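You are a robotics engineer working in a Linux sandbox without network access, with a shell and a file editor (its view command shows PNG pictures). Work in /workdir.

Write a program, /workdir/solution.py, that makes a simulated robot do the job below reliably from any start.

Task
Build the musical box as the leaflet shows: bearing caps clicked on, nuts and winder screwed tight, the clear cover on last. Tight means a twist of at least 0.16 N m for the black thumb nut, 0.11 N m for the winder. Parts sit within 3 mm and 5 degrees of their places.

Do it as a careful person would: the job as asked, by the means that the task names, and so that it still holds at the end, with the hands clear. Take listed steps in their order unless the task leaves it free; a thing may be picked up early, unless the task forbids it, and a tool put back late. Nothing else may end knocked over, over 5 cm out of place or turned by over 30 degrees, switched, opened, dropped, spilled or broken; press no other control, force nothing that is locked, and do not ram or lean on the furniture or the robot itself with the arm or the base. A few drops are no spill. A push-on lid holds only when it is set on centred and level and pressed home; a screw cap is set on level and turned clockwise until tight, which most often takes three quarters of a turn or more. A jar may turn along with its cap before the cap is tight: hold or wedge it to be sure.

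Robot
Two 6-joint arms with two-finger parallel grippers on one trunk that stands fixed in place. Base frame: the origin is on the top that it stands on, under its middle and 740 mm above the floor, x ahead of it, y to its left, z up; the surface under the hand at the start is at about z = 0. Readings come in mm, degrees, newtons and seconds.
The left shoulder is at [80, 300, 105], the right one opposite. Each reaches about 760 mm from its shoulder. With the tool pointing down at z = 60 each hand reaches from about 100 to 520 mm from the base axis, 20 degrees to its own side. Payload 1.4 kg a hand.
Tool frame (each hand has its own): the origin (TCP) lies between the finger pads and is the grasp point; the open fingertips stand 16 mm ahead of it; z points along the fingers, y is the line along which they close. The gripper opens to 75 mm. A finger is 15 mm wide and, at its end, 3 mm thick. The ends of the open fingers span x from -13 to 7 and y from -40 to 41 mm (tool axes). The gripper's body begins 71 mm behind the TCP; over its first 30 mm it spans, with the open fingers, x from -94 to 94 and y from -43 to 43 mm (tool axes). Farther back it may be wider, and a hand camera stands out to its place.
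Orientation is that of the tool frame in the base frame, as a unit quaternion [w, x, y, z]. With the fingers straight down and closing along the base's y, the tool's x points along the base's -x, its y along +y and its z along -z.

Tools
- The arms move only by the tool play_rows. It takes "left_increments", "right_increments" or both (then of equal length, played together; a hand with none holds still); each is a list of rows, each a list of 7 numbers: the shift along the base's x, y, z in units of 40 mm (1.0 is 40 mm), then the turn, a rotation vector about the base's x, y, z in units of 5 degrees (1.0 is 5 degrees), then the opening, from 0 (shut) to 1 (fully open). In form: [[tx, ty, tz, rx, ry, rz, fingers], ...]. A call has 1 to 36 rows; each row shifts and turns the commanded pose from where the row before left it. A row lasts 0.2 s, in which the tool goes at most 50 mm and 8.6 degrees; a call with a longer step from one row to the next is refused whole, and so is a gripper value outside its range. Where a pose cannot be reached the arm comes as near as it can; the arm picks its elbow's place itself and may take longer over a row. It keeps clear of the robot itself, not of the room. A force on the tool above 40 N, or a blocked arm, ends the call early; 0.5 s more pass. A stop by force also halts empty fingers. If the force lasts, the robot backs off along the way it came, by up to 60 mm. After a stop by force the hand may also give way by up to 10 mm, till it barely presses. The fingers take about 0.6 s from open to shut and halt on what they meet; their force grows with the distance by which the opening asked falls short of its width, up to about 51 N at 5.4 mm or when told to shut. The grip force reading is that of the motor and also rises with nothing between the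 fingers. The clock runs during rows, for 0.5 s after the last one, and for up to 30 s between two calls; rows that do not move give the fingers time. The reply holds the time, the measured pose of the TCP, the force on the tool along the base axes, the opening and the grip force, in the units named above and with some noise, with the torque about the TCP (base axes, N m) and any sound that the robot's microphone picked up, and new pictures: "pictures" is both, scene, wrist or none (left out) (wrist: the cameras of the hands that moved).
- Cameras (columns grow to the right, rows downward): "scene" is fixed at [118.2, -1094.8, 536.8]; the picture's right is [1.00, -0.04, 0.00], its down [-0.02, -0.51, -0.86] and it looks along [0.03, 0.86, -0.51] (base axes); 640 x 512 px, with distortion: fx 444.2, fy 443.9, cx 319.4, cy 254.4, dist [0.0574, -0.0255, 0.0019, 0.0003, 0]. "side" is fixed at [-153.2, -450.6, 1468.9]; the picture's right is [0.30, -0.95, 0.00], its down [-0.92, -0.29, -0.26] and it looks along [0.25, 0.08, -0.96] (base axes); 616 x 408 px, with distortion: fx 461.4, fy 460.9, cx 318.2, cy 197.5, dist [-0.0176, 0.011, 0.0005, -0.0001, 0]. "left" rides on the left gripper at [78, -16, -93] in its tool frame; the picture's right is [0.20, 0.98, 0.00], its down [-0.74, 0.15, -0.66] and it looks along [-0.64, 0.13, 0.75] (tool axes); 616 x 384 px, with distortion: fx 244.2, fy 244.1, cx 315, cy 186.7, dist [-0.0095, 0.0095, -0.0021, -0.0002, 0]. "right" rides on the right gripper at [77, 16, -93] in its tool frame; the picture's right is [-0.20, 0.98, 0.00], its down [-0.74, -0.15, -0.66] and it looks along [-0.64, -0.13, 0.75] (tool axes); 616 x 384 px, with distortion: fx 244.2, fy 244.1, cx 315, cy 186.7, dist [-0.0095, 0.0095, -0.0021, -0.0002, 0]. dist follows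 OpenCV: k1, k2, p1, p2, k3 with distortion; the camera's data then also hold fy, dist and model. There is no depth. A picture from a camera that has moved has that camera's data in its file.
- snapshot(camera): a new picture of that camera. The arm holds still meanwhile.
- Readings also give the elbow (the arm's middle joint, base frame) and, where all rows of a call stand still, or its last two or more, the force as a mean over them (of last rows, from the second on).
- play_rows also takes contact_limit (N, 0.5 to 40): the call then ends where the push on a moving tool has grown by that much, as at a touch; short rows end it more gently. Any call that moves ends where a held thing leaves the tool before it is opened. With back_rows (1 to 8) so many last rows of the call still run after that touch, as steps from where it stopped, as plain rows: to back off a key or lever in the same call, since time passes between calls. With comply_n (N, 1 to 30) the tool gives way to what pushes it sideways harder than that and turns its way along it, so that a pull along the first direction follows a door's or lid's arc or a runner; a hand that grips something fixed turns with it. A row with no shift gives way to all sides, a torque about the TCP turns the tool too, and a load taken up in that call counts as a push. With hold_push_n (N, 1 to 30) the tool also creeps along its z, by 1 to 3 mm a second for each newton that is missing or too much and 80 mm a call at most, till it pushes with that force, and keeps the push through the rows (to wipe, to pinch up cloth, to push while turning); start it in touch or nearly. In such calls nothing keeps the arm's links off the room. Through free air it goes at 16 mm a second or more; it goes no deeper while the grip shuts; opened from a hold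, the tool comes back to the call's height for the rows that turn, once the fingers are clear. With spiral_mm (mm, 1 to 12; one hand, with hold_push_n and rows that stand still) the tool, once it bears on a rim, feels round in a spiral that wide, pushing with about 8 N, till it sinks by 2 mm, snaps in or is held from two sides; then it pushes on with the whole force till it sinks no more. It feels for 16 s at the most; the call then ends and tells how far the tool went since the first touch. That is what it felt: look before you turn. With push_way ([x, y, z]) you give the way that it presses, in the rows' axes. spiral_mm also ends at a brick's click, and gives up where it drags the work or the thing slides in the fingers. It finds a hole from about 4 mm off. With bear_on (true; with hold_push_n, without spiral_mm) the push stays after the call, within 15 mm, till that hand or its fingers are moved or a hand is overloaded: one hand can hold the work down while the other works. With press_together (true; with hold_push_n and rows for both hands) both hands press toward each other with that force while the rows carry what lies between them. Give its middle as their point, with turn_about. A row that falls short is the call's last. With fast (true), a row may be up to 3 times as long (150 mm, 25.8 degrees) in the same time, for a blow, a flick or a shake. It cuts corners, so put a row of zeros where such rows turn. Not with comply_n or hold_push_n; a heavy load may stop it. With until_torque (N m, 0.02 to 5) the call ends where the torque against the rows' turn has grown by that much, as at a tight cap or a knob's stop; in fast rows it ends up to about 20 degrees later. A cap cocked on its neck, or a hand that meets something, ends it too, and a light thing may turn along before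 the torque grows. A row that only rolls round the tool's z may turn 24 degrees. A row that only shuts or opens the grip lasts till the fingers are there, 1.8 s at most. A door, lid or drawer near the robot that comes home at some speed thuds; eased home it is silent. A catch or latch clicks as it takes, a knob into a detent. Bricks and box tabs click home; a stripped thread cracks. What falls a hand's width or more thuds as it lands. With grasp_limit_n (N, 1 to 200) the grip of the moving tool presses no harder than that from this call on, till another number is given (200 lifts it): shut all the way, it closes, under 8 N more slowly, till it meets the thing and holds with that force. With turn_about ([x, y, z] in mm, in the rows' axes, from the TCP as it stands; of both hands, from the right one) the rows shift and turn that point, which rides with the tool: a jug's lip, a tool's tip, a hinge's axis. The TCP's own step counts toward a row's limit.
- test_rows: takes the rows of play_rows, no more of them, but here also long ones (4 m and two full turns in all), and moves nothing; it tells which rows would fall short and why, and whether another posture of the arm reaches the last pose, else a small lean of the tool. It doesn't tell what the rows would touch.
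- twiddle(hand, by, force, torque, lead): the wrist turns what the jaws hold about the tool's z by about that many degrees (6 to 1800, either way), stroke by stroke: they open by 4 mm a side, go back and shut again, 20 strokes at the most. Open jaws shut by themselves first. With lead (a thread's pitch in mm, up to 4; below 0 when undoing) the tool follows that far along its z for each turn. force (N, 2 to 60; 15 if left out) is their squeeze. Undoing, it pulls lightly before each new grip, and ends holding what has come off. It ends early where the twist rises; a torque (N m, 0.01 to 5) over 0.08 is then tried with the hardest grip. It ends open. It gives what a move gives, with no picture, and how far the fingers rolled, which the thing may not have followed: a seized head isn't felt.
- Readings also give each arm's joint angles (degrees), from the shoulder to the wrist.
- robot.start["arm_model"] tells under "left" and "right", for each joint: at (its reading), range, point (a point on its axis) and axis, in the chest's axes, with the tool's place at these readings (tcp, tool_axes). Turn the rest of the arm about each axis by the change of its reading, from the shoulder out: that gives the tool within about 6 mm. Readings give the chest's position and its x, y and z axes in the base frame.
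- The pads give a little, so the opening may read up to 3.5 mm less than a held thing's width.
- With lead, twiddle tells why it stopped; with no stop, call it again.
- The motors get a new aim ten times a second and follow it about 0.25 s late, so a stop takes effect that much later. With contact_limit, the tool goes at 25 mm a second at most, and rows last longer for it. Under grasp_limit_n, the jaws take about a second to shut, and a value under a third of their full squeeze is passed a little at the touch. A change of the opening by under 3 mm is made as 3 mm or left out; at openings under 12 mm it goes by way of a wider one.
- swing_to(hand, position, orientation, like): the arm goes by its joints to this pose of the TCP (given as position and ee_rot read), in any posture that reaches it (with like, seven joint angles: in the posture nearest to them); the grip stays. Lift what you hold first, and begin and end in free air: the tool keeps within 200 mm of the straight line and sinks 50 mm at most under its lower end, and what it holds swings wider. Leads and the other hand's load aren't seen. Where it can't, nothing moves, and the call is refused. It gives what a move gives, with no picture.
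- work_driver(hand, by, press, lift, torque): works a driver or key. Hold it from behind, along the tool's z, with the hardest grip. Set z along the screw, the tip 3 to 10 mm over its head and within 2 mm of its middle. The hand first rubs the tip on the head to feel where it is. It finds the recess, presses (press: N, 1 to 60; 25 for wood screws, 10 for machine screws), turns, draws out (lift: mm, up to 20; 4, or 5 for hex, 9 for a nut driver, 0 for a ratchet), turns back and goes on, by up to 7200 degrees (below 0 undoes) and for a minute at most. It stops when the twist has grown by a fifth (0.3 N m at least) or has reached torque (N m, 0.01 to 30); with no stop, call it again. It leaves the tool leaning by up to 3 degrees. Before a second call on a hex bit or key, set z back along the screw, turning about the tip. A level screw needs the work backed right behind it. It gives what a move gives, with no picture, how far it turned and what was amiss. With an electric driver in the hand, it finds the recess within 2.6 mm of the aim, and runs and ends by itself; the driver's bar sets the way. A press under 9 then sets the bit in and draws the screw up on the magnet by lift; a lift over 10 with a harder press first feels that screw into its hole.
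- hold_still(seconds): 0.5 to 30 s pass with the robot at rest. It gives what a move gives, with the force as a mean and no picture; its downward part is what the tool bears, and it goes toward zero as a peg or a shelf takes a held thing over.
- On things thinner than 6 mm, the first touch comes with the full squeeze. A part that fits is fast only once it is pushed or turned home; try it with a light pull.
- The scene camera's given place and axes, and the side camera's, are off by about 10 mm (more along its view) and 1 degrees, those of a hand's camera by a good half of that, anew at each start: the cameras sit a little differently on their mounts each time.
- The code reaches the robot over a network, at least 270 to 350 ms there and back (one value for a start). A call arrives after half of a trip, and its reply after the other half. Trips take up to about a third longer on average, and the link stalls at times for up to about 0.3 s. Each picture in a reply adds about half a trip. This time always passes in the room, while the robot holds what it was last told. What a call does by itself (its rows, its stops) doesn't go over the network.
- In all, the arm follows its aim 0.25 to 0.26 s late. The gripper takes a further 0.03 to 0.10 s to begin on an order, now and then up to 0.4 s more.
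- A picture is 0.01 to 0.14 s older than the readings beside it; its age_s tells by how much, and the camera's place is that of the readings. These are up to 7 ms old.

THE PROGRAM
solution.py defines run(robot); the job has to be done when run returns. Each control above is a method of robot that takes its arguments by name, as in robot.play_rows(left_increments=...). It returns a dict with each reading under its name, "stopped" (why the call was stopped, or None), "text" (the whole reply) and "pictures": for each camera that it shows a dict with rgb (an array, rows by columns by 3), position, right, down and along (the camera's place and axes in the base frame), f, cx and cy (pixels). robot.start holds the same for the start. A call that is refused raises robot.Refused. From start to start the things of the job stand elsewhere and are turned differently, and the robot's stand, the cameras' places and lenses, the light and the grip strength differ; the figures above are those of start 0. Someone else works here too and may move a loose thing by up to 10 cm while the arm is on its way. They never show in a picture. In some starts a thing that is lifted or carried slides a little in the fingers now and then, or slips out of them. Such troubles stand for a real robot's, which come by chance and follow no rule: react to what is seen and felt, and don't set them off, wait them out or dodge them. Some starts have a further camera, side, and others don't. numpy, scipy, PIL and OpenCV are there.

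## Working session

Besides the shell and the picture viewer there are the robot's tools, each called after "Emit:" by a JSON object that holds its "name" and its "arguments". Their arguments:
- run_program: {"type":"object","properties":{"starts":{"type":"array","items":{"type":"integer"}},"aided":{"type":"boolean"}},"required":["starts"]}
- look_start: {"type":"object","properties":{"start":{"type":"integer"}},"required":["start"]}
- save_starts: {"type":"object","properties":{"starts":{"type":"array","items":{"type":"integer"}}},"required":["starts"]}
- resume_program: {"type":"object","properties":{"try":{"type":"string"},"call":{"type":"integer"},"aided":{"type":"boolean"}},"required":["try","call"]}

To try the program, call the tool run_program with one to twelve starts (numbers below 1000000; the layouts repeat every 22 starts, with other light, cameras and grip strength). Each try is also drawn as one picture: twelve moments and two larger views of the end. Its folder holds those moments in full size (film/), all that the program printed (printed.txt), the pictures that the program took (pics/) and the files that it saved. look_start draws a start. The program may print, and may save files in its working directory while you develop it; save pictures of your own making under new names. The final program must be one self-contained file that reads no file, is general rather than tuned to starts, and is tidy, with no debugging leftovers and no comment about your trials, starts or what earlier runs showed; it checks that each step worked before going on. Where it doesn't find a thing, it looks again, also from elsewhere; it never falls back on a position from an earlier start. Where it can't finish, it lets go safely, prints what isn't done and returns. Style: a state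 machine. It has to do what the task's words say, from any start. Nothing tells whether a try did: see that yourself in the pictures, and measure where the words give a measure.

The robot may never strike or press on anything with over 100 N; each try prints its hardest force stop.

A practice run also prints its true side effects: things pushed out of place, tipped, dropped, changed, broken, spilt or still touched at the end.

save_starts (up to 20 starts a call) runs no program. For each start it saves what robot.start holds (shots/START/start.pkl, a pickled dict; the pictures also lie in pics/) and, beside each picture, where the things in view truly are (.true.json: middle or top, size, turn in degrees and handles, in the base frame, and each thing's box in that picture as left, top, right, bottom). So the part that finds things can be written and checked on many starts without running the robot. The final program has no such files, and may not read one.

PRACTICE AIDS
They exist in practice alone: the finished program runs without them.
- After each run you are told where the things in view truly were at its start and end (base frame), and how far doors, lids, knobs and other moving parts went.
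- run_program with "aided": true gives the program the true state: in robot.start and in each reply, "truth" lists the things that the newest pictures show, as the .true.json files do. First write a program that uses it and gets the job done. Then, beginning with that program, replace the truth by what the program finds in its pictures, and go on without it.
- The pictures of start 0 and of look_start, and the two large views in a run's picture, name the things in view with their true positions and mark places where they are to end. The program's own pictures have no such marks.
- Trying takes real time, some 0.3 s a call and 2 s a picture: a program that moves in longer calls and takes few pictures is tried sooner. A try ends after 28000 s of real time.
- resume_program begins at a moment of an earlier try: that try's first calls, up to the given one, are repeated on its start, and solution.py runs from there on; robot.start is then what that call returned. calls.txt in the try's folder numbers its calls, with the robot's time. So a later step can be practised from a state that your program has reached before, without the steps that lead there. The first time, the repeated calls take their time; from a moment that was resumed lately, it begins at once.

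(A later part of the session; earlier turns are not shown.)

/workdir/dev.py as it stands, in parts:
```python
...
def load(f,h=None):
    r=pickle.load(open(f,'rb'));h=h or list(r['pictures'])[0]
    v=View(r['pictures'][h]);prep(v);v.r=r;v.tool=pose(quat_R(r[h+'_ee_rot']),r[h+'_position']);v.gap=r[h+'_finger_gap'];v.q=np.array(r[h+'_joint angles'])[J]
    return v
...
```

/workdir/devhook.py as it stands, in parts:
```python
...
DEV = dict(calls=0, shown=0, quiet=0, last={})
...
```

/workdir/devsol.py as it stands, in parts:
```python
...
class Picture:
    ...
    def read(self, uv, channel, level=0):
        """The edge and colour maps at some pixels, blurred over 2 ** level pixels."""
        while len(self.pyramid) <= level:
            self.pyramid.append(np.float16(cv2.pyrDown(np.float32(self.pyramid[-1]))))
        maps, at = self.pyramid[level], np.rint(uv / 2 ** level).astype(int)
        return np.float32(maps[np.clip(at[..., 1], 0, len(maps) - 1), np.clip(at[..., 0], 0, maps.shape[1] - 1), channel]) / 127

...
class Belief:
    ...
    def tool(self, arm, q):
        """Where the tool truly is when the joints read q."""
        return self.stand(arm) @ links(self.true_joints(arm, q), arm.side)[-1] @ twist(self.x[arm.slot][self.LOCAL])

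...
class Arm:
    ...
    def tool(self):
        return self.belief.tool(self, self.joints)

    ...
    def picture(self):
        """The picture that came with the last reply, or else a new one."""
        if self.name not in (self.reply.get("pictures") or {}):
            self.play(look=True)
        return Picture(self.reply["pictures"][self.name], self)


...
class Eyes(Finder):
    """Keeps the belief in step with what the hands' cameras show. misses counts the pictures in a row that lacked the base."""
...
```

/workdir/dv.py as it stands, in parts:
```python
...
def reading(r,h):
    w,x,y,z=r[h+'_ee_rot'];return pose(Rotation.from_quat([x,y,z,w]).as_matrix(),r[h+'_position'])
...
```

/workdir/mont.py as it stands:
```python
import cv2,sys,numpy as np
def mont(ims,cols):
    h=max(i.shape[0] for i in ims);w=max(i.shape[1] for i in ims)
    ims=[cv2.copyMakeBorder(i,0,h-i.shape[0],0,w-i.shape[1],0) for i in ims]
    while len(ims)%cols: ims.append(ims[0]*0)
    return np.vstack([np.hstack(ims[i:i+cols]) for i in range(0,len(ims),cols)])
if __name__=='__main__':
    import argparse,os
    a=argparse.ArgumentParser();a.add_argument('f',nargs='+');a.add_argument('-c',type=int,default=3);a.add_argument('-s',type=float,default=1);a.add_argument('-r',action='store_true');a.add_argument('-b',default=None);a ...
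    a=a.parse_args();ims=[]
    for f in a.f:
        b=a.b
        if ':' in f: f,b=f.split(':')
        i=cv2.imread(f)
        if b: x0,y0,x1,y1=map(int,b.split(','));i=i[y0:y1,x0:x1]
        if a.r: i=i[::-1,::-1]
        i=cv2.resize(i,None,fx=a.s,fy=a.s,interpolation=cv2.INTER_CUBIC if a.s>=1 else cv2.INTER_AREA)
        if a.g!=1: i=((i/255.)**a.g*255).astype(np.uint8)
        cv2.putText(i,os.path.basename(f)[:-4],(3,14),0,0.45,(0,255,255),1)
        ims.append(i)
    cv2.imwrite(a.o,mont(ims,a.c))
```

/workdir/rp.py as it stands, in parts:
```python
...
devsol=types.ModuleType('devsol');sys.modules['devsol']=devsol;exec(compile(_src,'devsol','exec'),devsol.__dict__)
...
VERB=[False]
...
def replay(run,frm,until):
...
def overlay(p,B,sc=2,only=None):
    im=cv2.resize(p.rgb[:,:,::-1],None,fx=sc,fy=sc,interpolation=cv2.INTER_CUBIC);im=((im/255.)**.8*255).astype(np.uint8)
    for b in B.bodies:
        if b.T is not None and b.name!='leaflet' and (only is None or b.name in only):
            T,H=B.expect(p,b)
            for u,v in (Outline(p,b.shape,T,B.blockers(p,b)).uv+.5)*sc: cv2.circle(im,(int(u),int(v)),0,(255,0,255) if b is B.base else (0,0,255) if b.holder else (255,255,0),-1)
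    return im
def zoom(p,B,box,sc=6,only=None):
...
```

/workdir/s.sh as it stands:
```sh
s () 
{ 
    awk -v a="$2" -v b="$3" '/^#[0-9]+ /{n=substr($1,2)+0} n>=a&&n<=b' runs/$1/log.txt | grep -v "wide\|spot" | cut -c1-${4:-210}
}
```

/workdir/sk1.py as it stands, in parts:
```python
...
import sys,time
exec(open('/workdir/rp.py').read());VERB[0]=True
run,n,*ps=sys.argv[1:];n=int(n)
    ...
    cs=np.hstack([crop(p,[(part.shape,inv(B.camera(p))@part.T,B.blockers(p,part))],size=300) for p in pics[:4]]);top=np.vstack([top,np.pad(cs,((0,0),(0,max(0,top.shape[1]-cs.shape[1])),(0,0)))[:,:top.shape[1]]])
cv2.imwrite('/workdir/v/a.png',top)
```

```bash
cd /workdir; cat > /tmp/r62.py <<'EOF'
exec(open('/workdir/rp.py').read())
np.set_printoptions(precision=2,suppress=True,linewidth=160)
ims=[]
orig=Eyes.see_base
def sb(self,picture):
    B=self.belief;arm=picture.arm
    def st(tag):
        print(tag,'base',B.base.T[:3,3],'tool',arm.tool[:3,3],'reading',arm.reading[:3,3],'scale',B.x[B.base.scale],'local',B.x[arm.slot][B.LOCAL],'mount',B.x[arm.slot][B.MOUNT], 'inhand',None if arm.load is None else arm.load.T[:3,3])
    st('before');ims.append(overlay(picture,B,1,['base']));r=orig(self,picture);st('after ');ims.append(overlay(picture,B,1,['base']));return r
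Eyes.see_base=sb
VERB[0]=False
job=replay('035_start62',116,121)
cv2.imwrite('/workdir/v/a.png',mont([cv2.resize(i[0:330,150:480],None,fx=2,fy=2,interpolation=cv2.INTER_NEAREST) for i in ims[:2]],2))
EOF
OMP_NUM_THREADS=1 python /tmp/r62.py 2>&1 | tail -12; cat runs/035_start62/printed.txt | head; ls runs/035_start62
```

```text
before base [282.2  140.45  -0.18] tool [304.79 214.15 113.25] reading [299.  214.4 110. ] scale [-0.] local [ 0.01  0.02  0.03 -0.03 -0.01  0.01] mount [ 2.51 -1.07 -4.85  0.71 -0.35  0.36] inhand [-12.64   0.37  32.66]
after  base [283.13 140.79  -0.18] tool [302.62 213.29 110.3 ] reading [299.  214.4 110. ] scale [-0.] local [-1.    2.04  2.89  1.19 -0.31  1.08] mount [ 2.5  -1.07 -4.84  0.72 -0.35  0.37] inhand [-12.64   0.37  32.66]
before base [283.15 140.79  -0.18] tool [307.09 211.61 104.32] reading [303.2 212.5 103.8] scale [-0.] local [-0.88  1.8   2.53  1.04 -0.27  0.95] mount [ 2.51 -1.08 -4.84  0.72 -0.35  0.36] inhand [-13.67   0.51  33.8 ]
after  base [280.87 139.85  -0.14] tool [306.21 211.02 103.75] reading [303.2 212.5 103.8] scale [-0.] local [-0.63  3.16  3.5   0.89 -0.37  1.19] mount [ 2.52 -1.09 -4.87  0.73 -0.35  0.38] inhand [-13.69   0.51  33.8 ]
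setback at call 125 insert cap it does not go in
setback at call 146 verify cap it is not to be seen in its place
The musical box is built.
calls.txt
film
film.png
fit
log.txt
marks
pics
printed.txt
rec
solution.py
```

View /workdir/v/a.png

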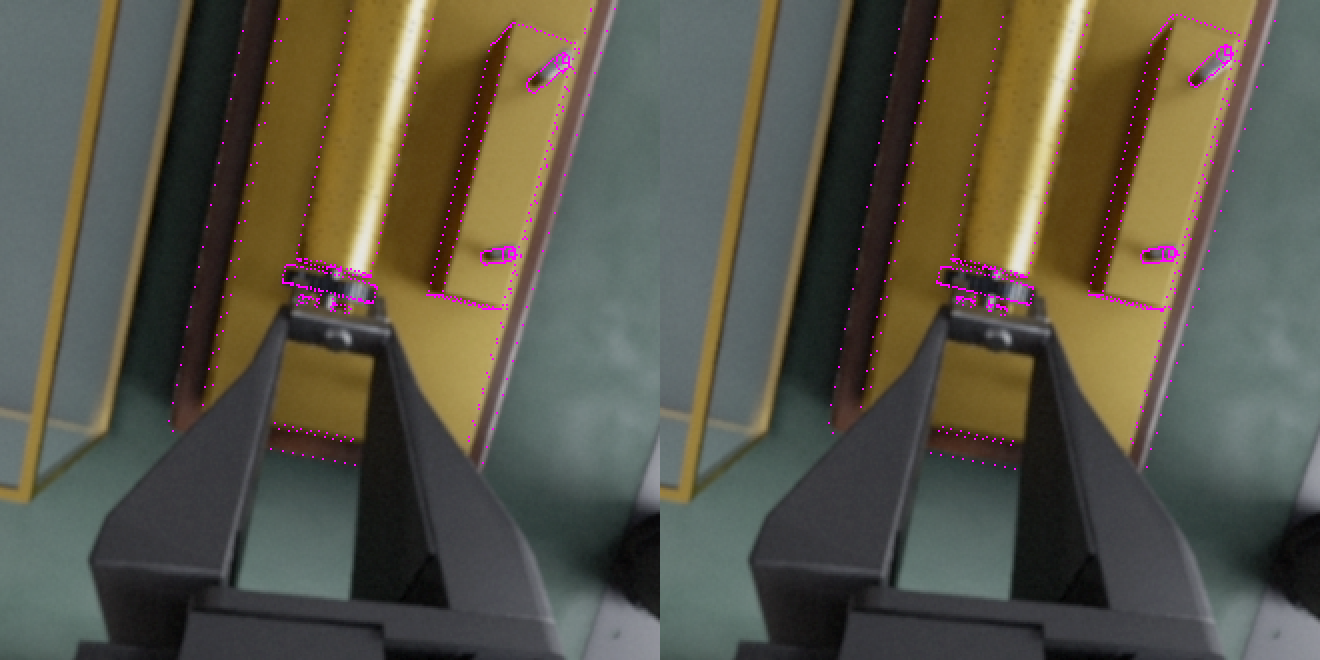

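```bash
cd /workdir; awk '/^#[0-9]+ /{n=substr($1,2)+0} n>=116&&n<=121' runs/035_start62/log.txt | grep -i "cap" | cut -c1-200; grep -n "wide" devhook.py; cat src/d_vision.py | sed -n 95,287p
```

```text
    meas cap sup 0.42 share 0.53 surp 1.5 [0.45 0.98 0.97] [-0.06  0.68  0.24 -1.09 -0.37  0.88]
    wide cap sup 0.67 share 0.48 surp 3.5 [] [-0.15 14.18 -6.69 32.23 -0.7  -2.97]
== PLAN cap  [call 116, setbacks 0, cpu 72, rss 354]
== INSERT cap  [call 116, setbacks 0, cpu 72, rss 354]
    meas cap sup 0.72 share 0.40 surp 1.4 [0.35 1.   0.  ] [-0.24  0.91 -2.52  1.21 -0.26  0.12]
    wide cap sup 0.72 share 0.35 surp 1.3 [] [-0.89  1.74 -4.31  3.9   1.5   0.37]
    meas cap sup 0.73 share 0.40 surp 0.9 [0.35 1.   0.  ] [-0.22  0.22 -1.57  0.56 -0.06  0.12]
    wide cap sup 0.73 share 0.36 surp 1.1 [] [-1.04  0.58 -3.11  1.66  1.75  0.44]
63:            log('   ', 'wide' if spread is SLID else 'insp' if spread is not None else 'meas', body.name, 'sup %.2f share %.2f surp %.1f' % (fit.support, fit.share, fit.surprise), np.array(lk), fit.move)

    def inside(self, uv, border=4):
        return (uv.min(-1) > border) & (uv[..., 0] < self.width - 1 - border) & (uv[..., 1] < self.height - 1 - border)

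    def edges_near(self, uv, normals, reach):
        """Places (pixels along the normals) and strengths of the edges near some points."""
        t = np.arange(-reach - 2, reach + 2.01)
        at = np.float32(uv[:, None] + t[None, :, None] * normals[:, None])
        gx, gy = (cv2.remap(g, at[..., 0], at[..., 1], cv2.INTER_LINEAR) / 32 for g in self.slopes)
        nx, ny = normals[:, 0, None, None], normals[:, 1, None, None]
        g = np.linalg.norm(gx * nx + gy * ny, axis=2)
        across = np.linalg.norm(gy * nx - gx * ny, axis=2)[:, 1:-1]
        a, b, c = g[:, :-2], g[:, 1:-1], g[:, 2:]
        peak = (b > a) & (b >= c) & (b > self.grain) & (across < 0.7 * b + 0.5 * self.grain)
        place = t[1:-1] + 0.5 * (a - c) / np.minimum(a - 2 * b + c, -1e-6)
        strength = b * b / (b * b + (2.5 * self.grain) ** 2) * np.minimum(b / 8, 1) ** 0.5
        return np.where(peak, place, 0), np.where(peak, strength, 0)


class Outline:
    """The edge points of a shape that a picture shows, with the shape at T in the camera's frame.

    others are the (shape, pose in the camera's frame) pairs that may stand in the way."""

    def __init__(self, picture, shape, T, others, most=2000):
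        index, outer = shape.edges_from(inv(T)[:3, 3])
        whole = shape.weights[index].sum()
        skip = 1 + len(index) // most
        index, outer = index[::skip], outer[::skip]
        P = apply(T, shape.points[index])
        keep = (P[:, 2] > 15) & picture.inside(picture.pixels(P))
        for blocker, place, slack in [(shape, T, 0.2)] + [(s, p, -1.0) for s, p in others]:
            centre = apply(place, blocker.centre)
            along = P @ centre / (P * P).sum(1)
            near = keep & (np.linalg.norm(P * np.clip(along, 0, 1)[:, None] - centre, axis=1) < blocker.radius + 2)
            if near.any():
                back = inv(place)
                keep[near] = ~blocker.hides(apply(back, P[near]), back[:3, 3], slack)
        self.picture, self.index, self.outer, P = picture, index[keep], outer[keep], P[keep]
        self.points, self.colours = shape.points[self.index], shape.colours[shape.owner[self.index]]
        self.uv = picture.pixels(P)
        self.slope = np.stack([(picture.pixels(P + 0.01 * axis) - self.uv) / 0.01 for axis in T[:3, :3].T], -1)
        tangent = np.einsum("nij,nj->ni", self.slope, shape.tangents[self.index])
        scale = np.linalg.norm(tangent, axis=1) + 1e-9
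        self.normals = tangent[:, ::-1] * (-1, 1) / scale[:, None]
        outward = np.einsum("nij,nj->ni", self.slope, shape.normals[0][self.index] + shape.normals[1][self.index])
        self.normals *= np.where((outward * self.normals).sum(1) < 0, -1, 1)[:, None]
        self.weights = shape.weights[self.index] * np.minimum(1, scale / 1.5) * np.where(self.outer, 1, 0.6)
        self.share = skip * shape.weights[self.index].sum() / max(whole, 1e-9)

    def jacobian(self):
        """Pixels that each point moves along its normal for a twist of the shape."""
        g = np.einsum("ni,nij->nj", self.normals, self.slope)
        return np.c_[g, np.cross(self.points, g) * math.pi / 180]

    def scores(self, T, twists, level):
        """How well the edges and colours fit, blurred over 2 ** level pixels, with the shape at T and moved by each of some twists."""
        read, reach = self.picture.read, self.normals * max(2.0, 1.5 * 2 ** level)
        uv = self.picture.pixels(self.points @ np.swapaxes(T[:3, :3] @ spin(twists[:, 3:]), 1, 2) + apply(T, twists[:, :3])[:, None])
        direction = np.rint(np.arctan2(self.normals[:, 1], self.normals[:, 0]) / (math.pi / 8)).astype(int) % 8
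        channel = np.array([channel_of(c) if c else 0 for c in self.colours])
        contrast = (read(uv - reach, channel, level) - read(uv + reach, channel, level)) * (self.outer & (channel > 0))
        return (read(uv, direction, level) * 1.5 ** level + 0.6 * contrast) @ self.weights / self.weights.sum()


def search(shape, spread, *views):
    """The twist within spread (a covariance) at which the shape's edges and colours fit best.

    Each view is a picture, the shape's pose in its camera's frame, and what may stand in the way."""
    random = np.random.default_rng(0)
    best, cloud, stiffness = np.zeros(6), spread, np.linalg.inv(spread + 1e-4 * np.eye(6))
    for _ in range(9):
        outlines = [(Outline(picture, shape, T @ twist(best), others, 400 // len(views)), T) for picture, T, others in views]
        outlines = [(seen, T) for seen, T in outlines if len(seen.index) >= 8]
        if not outlines:
            break
        A = np.vstack([seen.jacobian() for seen, _ in outlines])
        wobble = math.sqrt(np.mean(((A @ cloud) * A).sum(1)))
        if wobble < 0.9:
            break
        level = int(np.clip(math.log2(wobble / 1.6), 0, 4))
        values, vectors = np.linalg.eigh(cloud)
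        tries = best + random.standard_normal((500, 6)) * np.sqrt(np.maximum(values, 0)) @ vectors.T
        score = np.mean([seen.scores(T, tries, level) for seen, T in outlines], 0) - 0.003 * ((tries @ stiffness) * tries).sum(1)
        top = tries[np.argsort(-score)[:30]]
        rank = 1 / np.arange(2, 32)
        best = rank @ top / rank.sum()
        cloud = 0.8 * np.cov(top.T) + 0.15 * cloud
    return best


class Fit:
    """A shape's pose settled on a picture's edges, beginning at T @ twist(begin).

    spread is the covariance about T that was known before."""

    def __init__(self, picture, shape, T, spread, others, begin=np.zeros(6)):
        stiffness = np.linalg.inv(spread + 1e-4 * np.eye(6))
        self.picture, self.shape, self.others = picture, shape, others
        self.move, self.support, self.share, self.surprise = np.array(begin, float), 0.0, 0.0, 0.0
        self.information, self.pull = np.zeros((6, 6)), np.zeros(6)
        for reach, blur in ((4, 1.8), (3, 1.1), (2, 0.7)):
            self.T = T @ twist(self.move)
            seen = Outline(picture, shape, self.T, others)
            if len(seen.index) < 8:
                return
            A = np.c_[seen.jacobian(), seen.outer]
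            places, strengths = picture.edges_near(seen.uv, seen.normals, reach)
            step = np.zeros(7)
            for _ in range(4):
                vote = strengths * np.exp(-0.5 * ((places - (A @ step)[:, None]) / blur) ** 2)
                votes = vote.sum(1)
                found = votes / (votes + 0.15)
                weighted = A.T * (seen.weights * found / (0.5 + blur * blur))
                H, g = weighted @ A, weighted @ ((vote * places).sum(1) / (votes + 1e-9))
                H[6, 6] += 1 / 0.25 ** 2
                prior = np.zeros((7, 7))
                prior[:6, :6] = stiffness
                step = np.linalg.solve(H + prior, g - np.r_[stiffness @ self.move, 0])
            self.information = H[:6, :6] - np.outer(H[:6, 6], H[6, :6]) / H[6, 6]
            self.pull = g[:6] - H[:6, 6] * g[6] / H[6, 6] + self.information @ self.move
            self.move = self.move + step[:6]
        self.T, self.share = T @ twist(self.move), seen.share
        self.support = float(seen.weights @ found / seen.weights.sum())
        self.surprise = math.sqrt(self.move @ stiffness @ self.move)

    def merit(self, on_table=False):
        """How well the fit explains the picture, 0 to 1."""
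        if self.share < 0.15 or self.support < 0.15:
            return 0.0
        inside, ends, table = likeness(self.picture, self.shape, self.T, self.others)
        doubt = math.exp(-max(0.0, self.surprise - 3) / 3) * (min(1.0, table / 0.12) if on_table else 1)
        return self.support * inside * ends * min(1.0, 0.5 + self.share) * doubt

    def softened(self, error):
        """The fit's information and pull, allowing for an error (a covariance) that its edges don't tell of."""
        soften = np.linalg.inv(np.eye(6) + self.information @ error)
        return soften @ self.information, soften @ self.pull


def settle(shape, spread, error, *views):
    """The twist within spread that suits several views best, each of which may be off by error; and each view's own fit there."""
    move, stiffness = search(shape, spread, *views), np.linalg.inv(spread)
    for share in (0.3, 0.1, 0):
        fits = [Fit(picture, shape, T @ twist(move), share * spread + error, others) for picture, T, others in views]
        information, pull = (sum(terms) for terms in zip(*(fit.softened(error) for fit in fits)))
        move = move + np.linalg.solve(information + stiffness, pull - stiffness @ move)
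    return move, fits


def depths_along(rays, shape, T, glass=False):
    """How deep in the picture some rays from the camera meet each solid of a shape that is at T in its frame."""
    return shape.depths(inv(T)[:3, 3], rays @ T[:3, :3], 0, glass)


def hole_contrast(picture, shape, T, others):
    """How much the faintest of a shape's holes stands out from the face round it, among those in view."""
    image, contrasts = np.log(cv2.GaussianBlur(np.float32(picture.rgb), (0, 0), 1) + 8), []

    def colours(points):
        points = apply(T, points)
        uv, in_front = picture.pixels(points), np.min([depths_along(points, *other).min(1) for other in others], 0)
        at = np.rint(uv[picture.inside(uv) & (in_front > 0.99)]).astype(int)
        return image[at[:, 1], at[:, 0]] if len(at) > 0.7 * len(points) else None

    for x, y, z, radius in shape.holes:
        hole, face = (colours(lathe([(share * radius, z) for share in shares], x, y)) for shares in ((0.3, 0.6, 0.9, 1.1), (2, 2.3)))
        if hole is not None and face is not None:
            contrasts.append(np.percentile(np.abs(hole - np.median(face, 0)).max(1), 85))
    return min(contrasts, default=0.0)


def likeness(picture, shape, T, others, only=COLOURS):
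    """How far the shape at T covers its own colours (or only some), how far these end at its outline,
    and how much table shows round it."""
    own = picture.silhouette(shape, T)
    near, far = (cv2.dilate(own, np.ones((size, size), np.uint8)) for size in (3, 11))
    inner, ring = (at[::1 + len(at) // 600] for at in (np.argwhere(own), np.argwhere(far > near)))
    if len(inner) < 10:
        return 0.0, 0.0, 0.0
    at = np.vstack([inner, ring])
    rays, colours = picture.rays(at[:, ::-1]), picture.colour[at[:, 0], at[:, 1]] / 127
    depths = depths_along(rays, shape, T)
    in_front = np.min([depths_along(rays, *other).min(1) for other in others], 0)
    channels = np.array([COLOURS.index(c) if c in only else 0 for c in shape.colours])
    shown = np.where(depths.min(1) < in_front + 1, channels[depths.argmin(1)], 0)[:len(inner)]
    if (shown > 0).sum() < 10:
        return 0.0, 0.0, 0.0
    inside = float(colours[np.nonzero(shown)[0], shown[shown > 0]].mean())
    ring = colours[len(inner):][np.isinf(in_front[len(inner):])]
    if len(ring) < 10:
        return inside, 1.0, 0.0
    return inside, 1 - float(ring[:, np.unique(channels[channels > 0])].max(1).mean()), float(ring[:, 0].mean())
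```

```bash
cd /workdir; cat > /tmp/wide.py <<'EOF'
import glob,re,numpy as np
tot={}
for f in sorted(glob.glob('/workdir/runs/0[23]*/log.txt')):
    run=f.split('/')[-2]
    if run<'026': continue
    L=open(f).read().split('\n');n=0
    for i,l in enumerate(L):
        m=re.match(r'#(\d+) ',l)
        if m: n=int(m.group(1))
        m=re.match(r'\s+wide (\w+) sup ([\d.]+) share ([\d.]+) surp ([\d.]+) \[.*?\] \[(.*)\]',l)
        if not m: continue
        p=re.match(r'\s+meas (\w+) sup ([\d.]+) share ([\d.]+) surp ([\d.]+) \[(.*?)\] \[(.*)\]',L[i-1])
        if not p: continue
        ws,wr,fs=float(m.group(2)),float(m.group(4)),float(p.group(2));mv=np.array(m.group(5).split(),float)
        tot[m.group(1)]=tot.get(m.group(1),0)+1
        a=ws-0.02*wr**2>fs+0.05;b=fs<min(0.425,ws-0.1)
        if a or b:
            nxt=next((x for x in L[i:] if x.startswith('!!') or 'JUDGE' in x or x.startswith('== GRASP') or x.startswith('== SCREW')),'')
            print(run[:3],run[9:],n,m.group(1),'A' if a else 'B','fit %.2f lk %s wide %.2f sh %s surp %.1f'%(fs,p.group(5).split()[:1],ws,m.group(3),wr),np.round(mv).astype(int),'|',nxt.strip()[:42])
print(tot)
EOF
python /tmp/wide.py
```

```text
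028 38 141 cap A fit 0.62 lk ['0.9'] wide 0.74 sh 0.54 surp 1.6 [  0  -4  -3 -11   2   1] | == GRASP cap  [call 151, setbacks 0, cpu 9
030 40 189 cap A fit 0.64 lk ['0.92'] wide 0.80 sh 0.51 surp 1.3 [ 0 -3  0 -8  0  2] | == GRASP cap  [call 193, setbacks 0, cpu 9
030 41 79 cap A fit 0.63 lk ['0.97'] wide 0.76 sh 0.55 surp 0.9 [ 0 -3 -1 -9  0  0] | == GRASP cap  [call 87, setbacks 0, cpu 66
030 41 119 cap A fit 0.65 lk ['0.99'] wide 0.74 sh 0.51 surp 1.2 [ 0 -2  0 -9  1  0] | == GRASP cap  [call 126, setbacks 0, cpu 8
034 44 85 cap A fit 0.58 lk ['1.'] wide 0.68 sh 0.54 surp 1.2 [  0  -3  -1 -11  -2  -2] | == GRASP cap  [call 96, setbacks 0, cpu 73
034 50 229 cap A fit 0.68 lk ['0.99'] wide 0.78 sh 0.55 surp 1.4 [  0  -3  -1 -10  -2   0] | == GRASP cap  [call 234, setbacks 2, cpu 1
034 50 267 cap B fit 0.33 lk ['0.54'] wide 0.45 sh 0.47 surp 2.9 [ 0  8 -3 33  0  1] | !! SETBACK the arm does not reach there @ 
034 50 350 cap A fit 0.38 lk ['0.67'] wide 0.46 sh 0.52 surp 1.2 [ 0  3  0 13 -1 -2] | !! SETBACK the arm does not reach there @ 
034 50 353 cap B fit 0.38 lk ['0.7'] wide 0.57 sh 0.65 surp 3.3 [ 1  4 -2 32 -1  0] | !! SETBACK the arm does not reach there @ 
034 50 449 cap B fit 0.22 lk ['0.32'] wide 0.33 sh 0.58 surp 3.6 [ 0  0 -2 31  1 -1] | !! SETBACK the arm does not reach there @ 
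034 50 486 cap B fit 0.38 lk ['0.61'] wide 0.51 sh 0.59 surp 3.4 [ 0  0 11 13 -1 -1] | !! SETBACK it slipped out of the fingers @
034 50 514 cap B fit 0.42 lk ['0.56'] wide 0.52 sh 0.60 surp 4.1 [  0 -12   9 -41  -1  -1] | == GRASP cap  [call 519, setbacks 12, cpu 
034 51 263 cap A fit 0.60 lk ['0.94'] wide 0.77 sh 0.53 surp 1.5 [  0  -3  -2 -11   1   0] | == GRASP cap  [call 272, setbacks 1, cpu 1
035 53 101 cap A fit 0.66 lk ['0.92'] wide 0.77 sh 0.52 surp 1.7 [ 0 -3 -2 -8  3 -1] | == GRASP cap  [call 105, setbacks 0, cpu 7
035 56 81 cap A fit 0.66 lk ['0.89'] wide 0.78 sh 0.55 surp 1.7 [  0  -5   1 -17   1   2] | == GRASP cap  [call 89, setbacks 0, cpu 73
035 56 149 cap A fit 0.70 lk ['0.94'] wide 0.81 sh 0.54 surp 1.2 [  0  -3  -2 -11   0  -1] | == GRASP cap  [call 158, setbacks 0, cpu 9
035 58 133 cylinder A fit 0.61 lk ['0.96'] wide 0.75 sh 0.31 surp 1.3 [-3  0  4  1  0  0] | == GRASP cylinder  [call 142, setbacks 1, 
035 62 116 cap B fit 0.42 lk ['0.45'] wide 0.67 sh 0.48 surp 3.5 [ 0 14 -7 32 -1 -3] | !! SETBACK it does not go in @ insert < in
035 65 567 cap A fit 0.66 lk ['0.93'] wide 0.78 sh 0.51 surp 1.2 [  0  -3  -2 -10   1   2] | == GRASP cap  [call 576, setbacks 7, cpu 2
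{'bar': 101, 'cylinder': 82, 'cap': 455, 'comb': 96, 'nut': 157, 'barrel': 78, 'winder': 117, 'brake': 66, 'wheel': 67, 'cover': 63}
```

```bash
cd /workdir; cat > /tmp/r56.py <<'EOF'
exec(open('/workdir/rp.py').read())
np.set_printoptions(precision=2,suppress=True,linewidth=160)
ims=[]
orig=Eyes.see_load
def sl(self,picture,body):
    B=self.belief
    if devsol.DEV['calls']==N:
        ims.append(zoom(picture,B,(265,130,365,210),5,['none']))
        ims.append(zoom(picture,B,(265,130,365,210),5,['cap']))
        print('before',body.T[:3,3],body.T[:3,2])
    r=orig(self,picture,body)
    if devsol.DEV['calls']==N:
        ims.append(zoom(picture,B,(265,130,365,210),5,['cap']));print('after',body.T[:3,3],body.T[:3,2])
    return r
Eyes.see_load=sl
for run,N in (('035_start56',81),('035_start56',149),('035_start53',101)):
    replay(run,N-1,N)
cv2.imwrite('/workdir/v/a.png',mont(ims,3))
EOF
OMP_NUM_THREADS=1 python /tmp/r56.py 2>&1 | tail -12; . ./s.sh; s 035_start56 74 90 180
```

```text
before [-3.13  0.   20.08] [ 0.72 -0.   -0.69]
after [-0.17  0.35 21.88] [ 0.55 -0.03 -0.83]
before [-3.08  0.   20.23] [ 0.72 -0.   -0.69]
after [-2.25 -0.08 23.62] [ 0.58  0.   -0.81]
before [-4.75  0.08 19.66] [ 0.73  0.01 -0.68]
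after [-3.78  0.24 23.31] [ 0.62 -0.03 -0.78]
#75 t156 r n13 [ 130.1  363.5 -122.   -14.9  -33.2   57.2] pictu=wrist -> p [299.3, -97.0, 52.2] F [-0.1, -0.2, 1.1] M [0.01, 0.0, -0.03] gap 41.3 0.1  
    meas cap sup 0.70 share 0.74 surp 0.9 [0.9 1.  1. ] [-0.98  0.37 -3.07  0.11  0.29 -0.06]
    meas cap sup 0.63 share 0.80 surp 1.8 [0.8  1.   0.98] [-0.18  0.89  1.77 -0.3  -2.29  0.23]
#76 t157 r n3 [  5.9   1.1 -15.6   0.1  -0.1   0.2] pictu=wrist -> p [305.9, -95.9, 37.2] F [-0.1, 0.1, 0.0] M [-0.03, 0.01, -0.02] gap 41.3 0.0  
    meas cap sup 0.60 share 0.80 surp 3.7 [0.82 0.98 0.98] [ 0.73 -1.08 -0.4   0.28 -0.09  0.1 ]
#77 t159 r n2 [-0.1 -0.6 -2.8 -0.  -0.1  0.4] conta=15.0 -> p [306.2, -96.5, 34.7] F [-0.3, 0.4, 0.2] M [0.01, 0.03, 0.01] gap 41.3 0.0  
#78 t161 r n7 [ -0.6  -0.1 -21.3  -0.1  -0.1   0.1] conta=5.0 pictu=wrist -> p [307.6, -96.5, 22.1] F [-0.1, -0.4, 1.3] M [0.02, 0.01, 0.02] gap 41.3 0.0 STOP row 5 (right hand): t
    feel [306.68 -84.68   1.3 ] 0
    meas cap sup 0.63 share 0.79 surp 0.6 [0.86 0.94 0.88] [-0.08 -0.19 -0.3   0.02  0.04  0.04]
#79 t162 r n2 [-2.5  0.1  0.3  0.2  0.1 -0.4] conta=5.0 -> p [304.7, -96.2, 22.4] F [0.1, -0.6, 0.4] M [0.03, -0.01, -0.01] gap 41.3 0.1  
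#80 t164 r n1 [0. 0. 0. 0. 0. 0.]  -> p [304.7, -96.3, 22.3] F [1.1, -0.3, 0.1] M [0.02, -0.01, 0.01] gap 25.9 60.2  
#81 t165 r n4 [ 0.3 -0.1 30.1  0.  -0.  -0. ] pictu=wrist -> p [306.2, -96.9, 51.4] F [0.3, -0.3, -0.3] M [-0.02, -0.01, -0.03] gap 25.9 59.8  
    meas cap sup 0.66 share 0.56 surp 2.4 [0.89 0.86 0.61] [-0.1  -1.05  0.71 -4.31  0.47  1.1 ]
== PLAN cap  [call 81, setbacks 0, cpu 71, rss 356]
#82 test 25 left hand would fall short: row 20, 21, 22, 23, 24, 25 (row 20: the arm would meet the other arm; short by 21.0 mm and 5.0 degrees; no clear posture reaches the last po
   leg SET_DOWN right * [140. -96.   0.] part at [ 313.02 -107.52   28.5 ] cpu 1.2
== SET_DOWN cap  [call 82, setbacks 0, cpu 72, rss 356]
#84 t171 r n11 [-146.1    6.1  -11.     5.1   73.9  -11. ] pictu=wrist -> p [159.2, -90.5, 38.2] F [0.8, -1.2, 0.5] M [0.01, 0.0, -0.03] gap 25.9 59.7  
    meas cap sup 0.76 share 0.71 surp 2.9 [0.99 0.97 0.95] [ 0.25  0.96 -1.97  1.25  0.08 -1.27]
#85 t173 r n3 [  0.3   0.3 -12.6  -0.1   1.8   1.2]  -> p [158.8, -90.2, 26.9] F [0.9, -0.1, -1.0] M [-0.01, -0.02, 0.0] gap 25.9 60.2  
#86 t175 r n8 [  0.6   0.  -13.2   0.4  -0.2   0.2] conta=4.0 -> p [159.0, -89.0, 19.4] F [0.1, -0.2, 1.3] M [0.04, -0.01, -0.03] gap 25.9 59.9 STOP row 7 (right hand): the force o
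#87 t176 r n2 [0. 0. 0. 0. 0. 0.]  -> p [159.1, -89.4, 19.6] F [0.4, -0.6, 0.3] M [-0.01, 0.04, -0.03] gap 37.0 0.0  
#88 t178 r n3 [ 0.3 -0.  30.   0.  -0.  -0. ] pictu=wrist -> p [161.0, -88.4, 49.6] F [-0.9, 0.2, -0.6] M [0.0, 0.02, 0.01] gap 37.0 0.0  
    meas cap sup 0.78 share 0.78 surp 0.8 [1. 1. 1.] [ 0.5   4.41 -0.21  0.07  0.02 -1.5 ]
== PLAN cap  [call 88, setbacks 0, cpu 73, rss 356]
#89 test 25 left hand would fall short: row 21, 22, 23, 24 (row 21: the arm would meet the other arm; short by 13.0 mm and 3.0 degrees; no clear posture reaches the last pose from 
   leg GRASP left 0 last part at [140.95 -95.39  -0.  ] cpu 0.1
== GRASP cap  [call 89, setbacks 0, cpu 73, rss 356]
```

View /workdir/v/a.png

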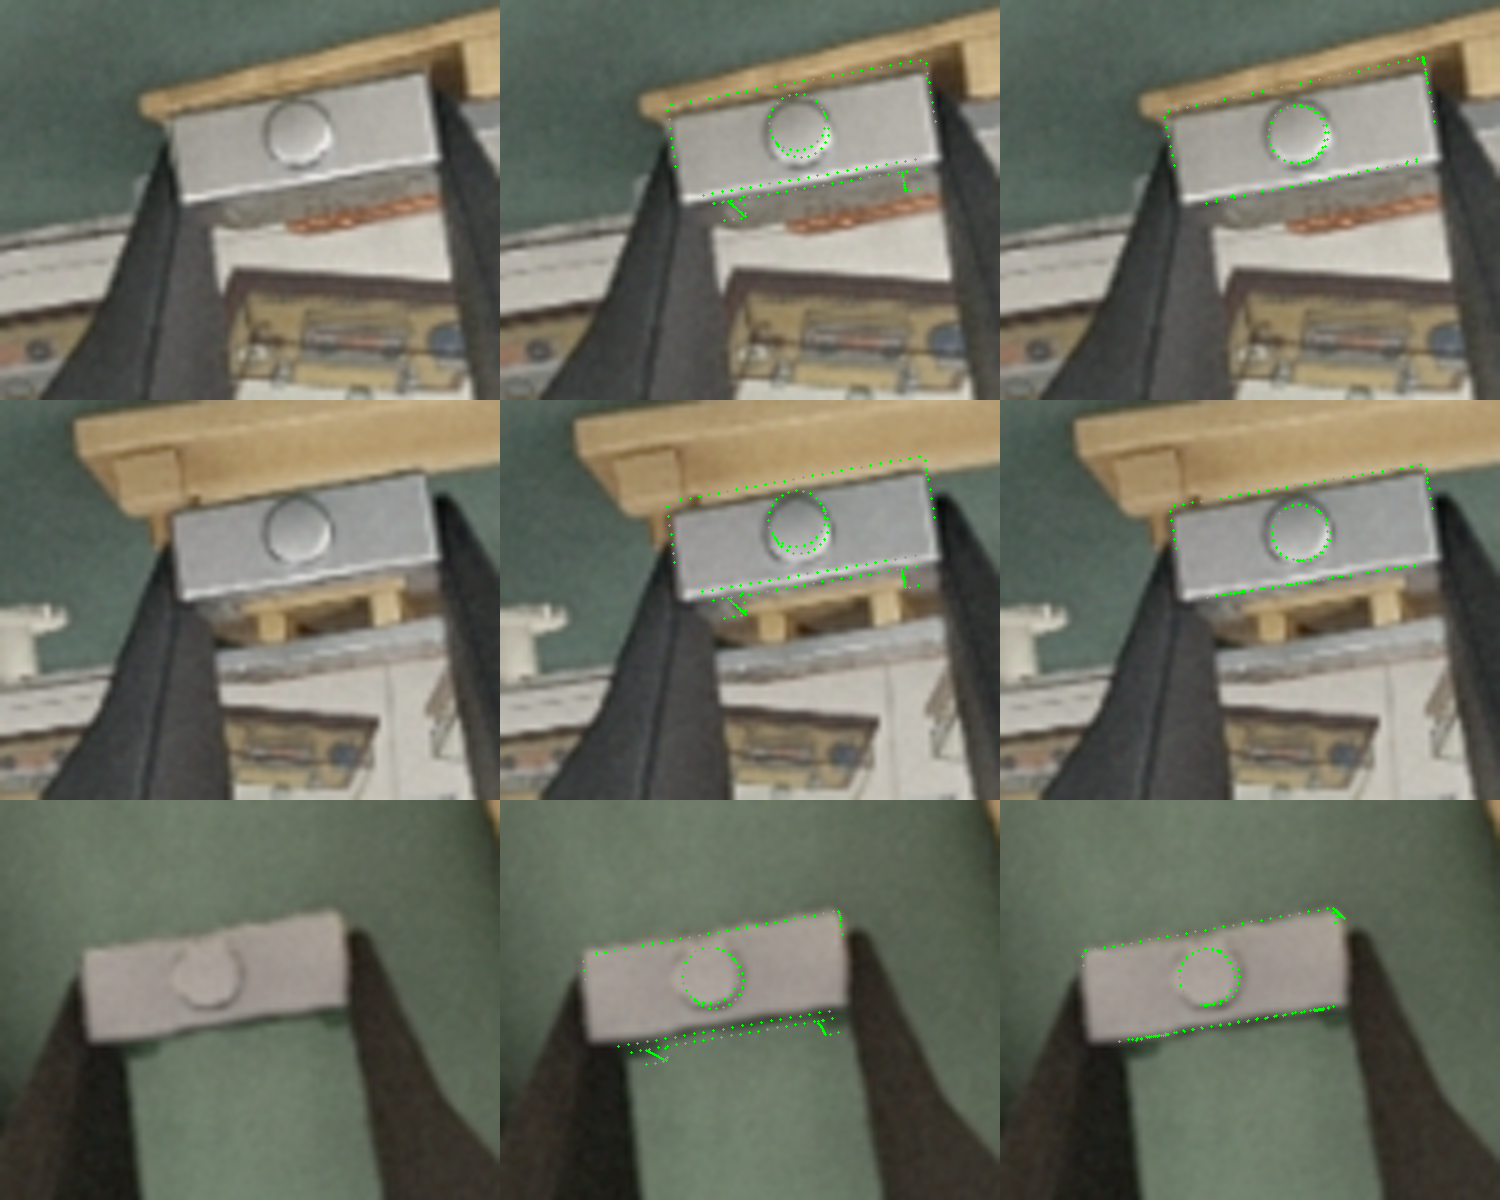

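```bash
cd /workdir; cat > /tmp/drift.py <<'EOF'
import glob,re,numpy as np
np.set_printoptions(precision=1,suppress=True,linewidth=170)
rows={}
for f in sorted(glob.glob('/workdir/runs/0[23]*/log.txt')):
    run=f.split('/')[-2]
    if run<'028': continue
    L=open(f).read().split('\n');n=0;cur=None;grip=None
    for i,l in enumerate(L):
        m=re.match(r'#(\d+) ',l)
        if m: n=int(m.group(1))
        m=re.match(r'\s+leg GRASP (\w+) (\S+)',l)
        if m: grip=m.group(2);cur=None
        m=re.match(r'\s+wide (\w+) sup ([\d.]+) share ([\d.]+) surp ([\d.]+) \[.*?\] \[(.*)\]',l)
        if not m: continue
        p=re.match(r'\s+meas (\w+) sup ([\d.]+) share ([\d.]+) surp ([\d.]+) \[(.*?)\] \[(.*)\]',L[i-1])
        if not p: continue
        if cur is None: cur=[np.zeros(6),0,run,n];rows.setdefault((m.group(1),grip if m.group(1)=='cap' else ''),[]).append(cur)
        if cur[1]<3: cur[0]+=np.array(p.group(6).split(),float);cur[1]+=1
for k,v in sorted(rows.items()):
    a=np.array([x[0] for x in v]);print(k,len(a),'mean',a.mean(0),'sd',a.std(0),'max',np.abs(a).max(0))
EOF
python /tmp/drift.py
```

```text
('bar', '') 38 mean [-0.1  0.5 -0.2  0.2  0.  -0.1] sd [0.4 0.7 0.8 0.9 0.7 0.3] max [0.8 3.1 2.3 2.  1.3 0.7]
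('barrel', '') 28 mean [ 0.4  0.  -0.1 -0.3 -0.4 -0. ] sd [0.9 0.4 0.7 1.  0.8 0.3] max [1.9 1.5 1.4 4.9 3.1 0.8]
('brake', '') 23 mean [ 0.2  0.  -0.1 -0.  -0.1  0.3] sd [0.4 0.1 0.4 0.2 0.4 0.5] max [0.9 0.3 1.  0.4 1.2 1.5]
('cap', '*') 1 mean [ 0.3 -1.2  0.6 -0.9  0.5 -0.1] sd [0. 0. 0. 0. 0. 0.] max [0.3 1.2 0.6 0.9 0.5 0.1]
('cap', '0') 35 mean [-0.   0.5  0.   1.5  0.  -0. ] sd [0.2 1.  1.  5.7 0.6 0.5] max [ 0.5  4.3  3.9 33.5  1.2  1.2]
('cap', '1') 46 mean [ 0.1  0.7 -0.1  1.4 -0.1 -0.2] sd [0.3 1.  0.7 2.7 0.6 0.5] max [0.8 2.8 2.5 8.7 1.7 1.4]
('cap', '10') 15 mean [-0.  -0.2 -0.4  0.4 -0.1  0.2] sd [0.2 0.9 0.7 2.5 0.6 0.5] max [0.4 2.  1.6 3.6 1.6 1.5]
('cap', '11') 4 mean [ 0.1 -0.4 -0.7 -1.4 -0.5 -0.1] sd [0.1 0.2 0.8 0.8 0.3 0.4] max [0.2 0.6 2.1 2.7 1.  0.7]
('cap', '14') 1 mean [-0.  -1.6 -0.8 -3.6  0.3 -0.5] sd [0. 0. 0. 0. 0. 0.] max [0.  1.6 0.8 3.6 0.3 0.5]
('cap', '15') 40 mean [-0.  -0.5  0.  -2.2  0.2 -0.2] sd [0.2 0.9 0.6 5.1 0.4 0.5] max [ 0.7  2.1  2.2 10.5  1.   1.2]
('cap', '17') 2 mean [ 1.4 -0.3 -0.4 -0.1 -0.5  0.4] sd [0.1 0.5 0.4 0.4 0.3 0.3] max [1.5 0.8 0.8 0.5 0.8 0.7]
('cap', '18') 2 mean [ 1.2  0.3 -0.1 -0.1  0.4 -2.4] sd [0.5 0.2 0.4 0.4 0.3 1.2] max [1.7 0.5 0.5 0.5 0.7 3.6]
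('cap', '20') 1 mean [-1.8 -5.6  0.2 -0.4  0.6 11.5] sd [0. 0. 0. 0. 0. 0.] max [ 1.8  5.6  0.2  0.4  0.6 11.5]
('cap', '22') 1 mean [-0.9 -0.9  0.4  0.4 -0.9 -0.9] sd [0. 0. 0. 0. 0. 0.] max [0.9 0.9 0.4 0.4 0.9 0.9]
('cap', '4') 10 mean [ 0.1  0.8  0.   2.5 -0.1 -0.1] sd [0.2 0.6 1.  2.8 0.4 0.3] max [0.5 1.8 2.1 5.3 0.8 0.6]
('cap', '5') 5 mean [ 0.2  0.  -0.3 -0.3 -0.1  0.3] sd [0.2 0.1 1.1 1.5 0.6 0.3] max [0.5 0.2 1.8 2.  1.1 0.7]
('cap', '7') 15 mean [ 0.1 -0.3 -1.2 -2.2  0.1 -0.4] sd [0.1 1.  0.7 2.8 0.6 1. ] max [0.4 2.1 2.2 6.7 1.3 2.8]
('cap', '8') 1 mean [ 0.1 -0.  -0.1  1.4 -0.4  0.2] sd [0. 0. 0. 0. 0. 0.] max [0.1 0.  0.1 1.4 0.4 0.2]
('comb', '') 37 mean [ 0.1  0.2  0.3 -0.   0.1  0. ] sd [0.2 0.8 0.5 0.5 0.5 0.3] max [0.6 3.3 1.2 1.2 1.  0.8]
('cover', '') 21 mean [ 0.   0.1 -0.4  0.1  0.1  0. ] sd [0.6 0.4 0.6 0.2 0.2 0.2] max [1.4 1.  1.3 0.5 0.6 0.4]
('cylinder', '') 27 mean [-0.  -0.2  0.6  0.1 -0.  -0.1] sd [0.6 0.2 0.8 0.3 1.  0.3] max [1.5 0.5 2.3 1.3 4.7 0.7]
('nut', '') 56 mean [-0.  -0.  -0.2  0.   1.  -0. ] sd [0.6 0.1 0.4 0.4 0.9 0.1] max [1.6 0.2 1.3 0.9 3.6 0.3]
('wheel', '') 23 mean [-0.4 -0.1  0.7 -0.1  0.  -0. ] sd [0.7 0.2 0.7 0.3 0.6 0.1] max [1.9 0.6 2.  0.6 1.3 0.2]
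('winder', '') 24 mean [-0.2  0.2  1.8 -0.4  0.4  0.2] sd [0.6 1.3 1.3 2.9 1.2 1. ] max [1.5 2.5 5.5 7.6 2.7 2.7]
```

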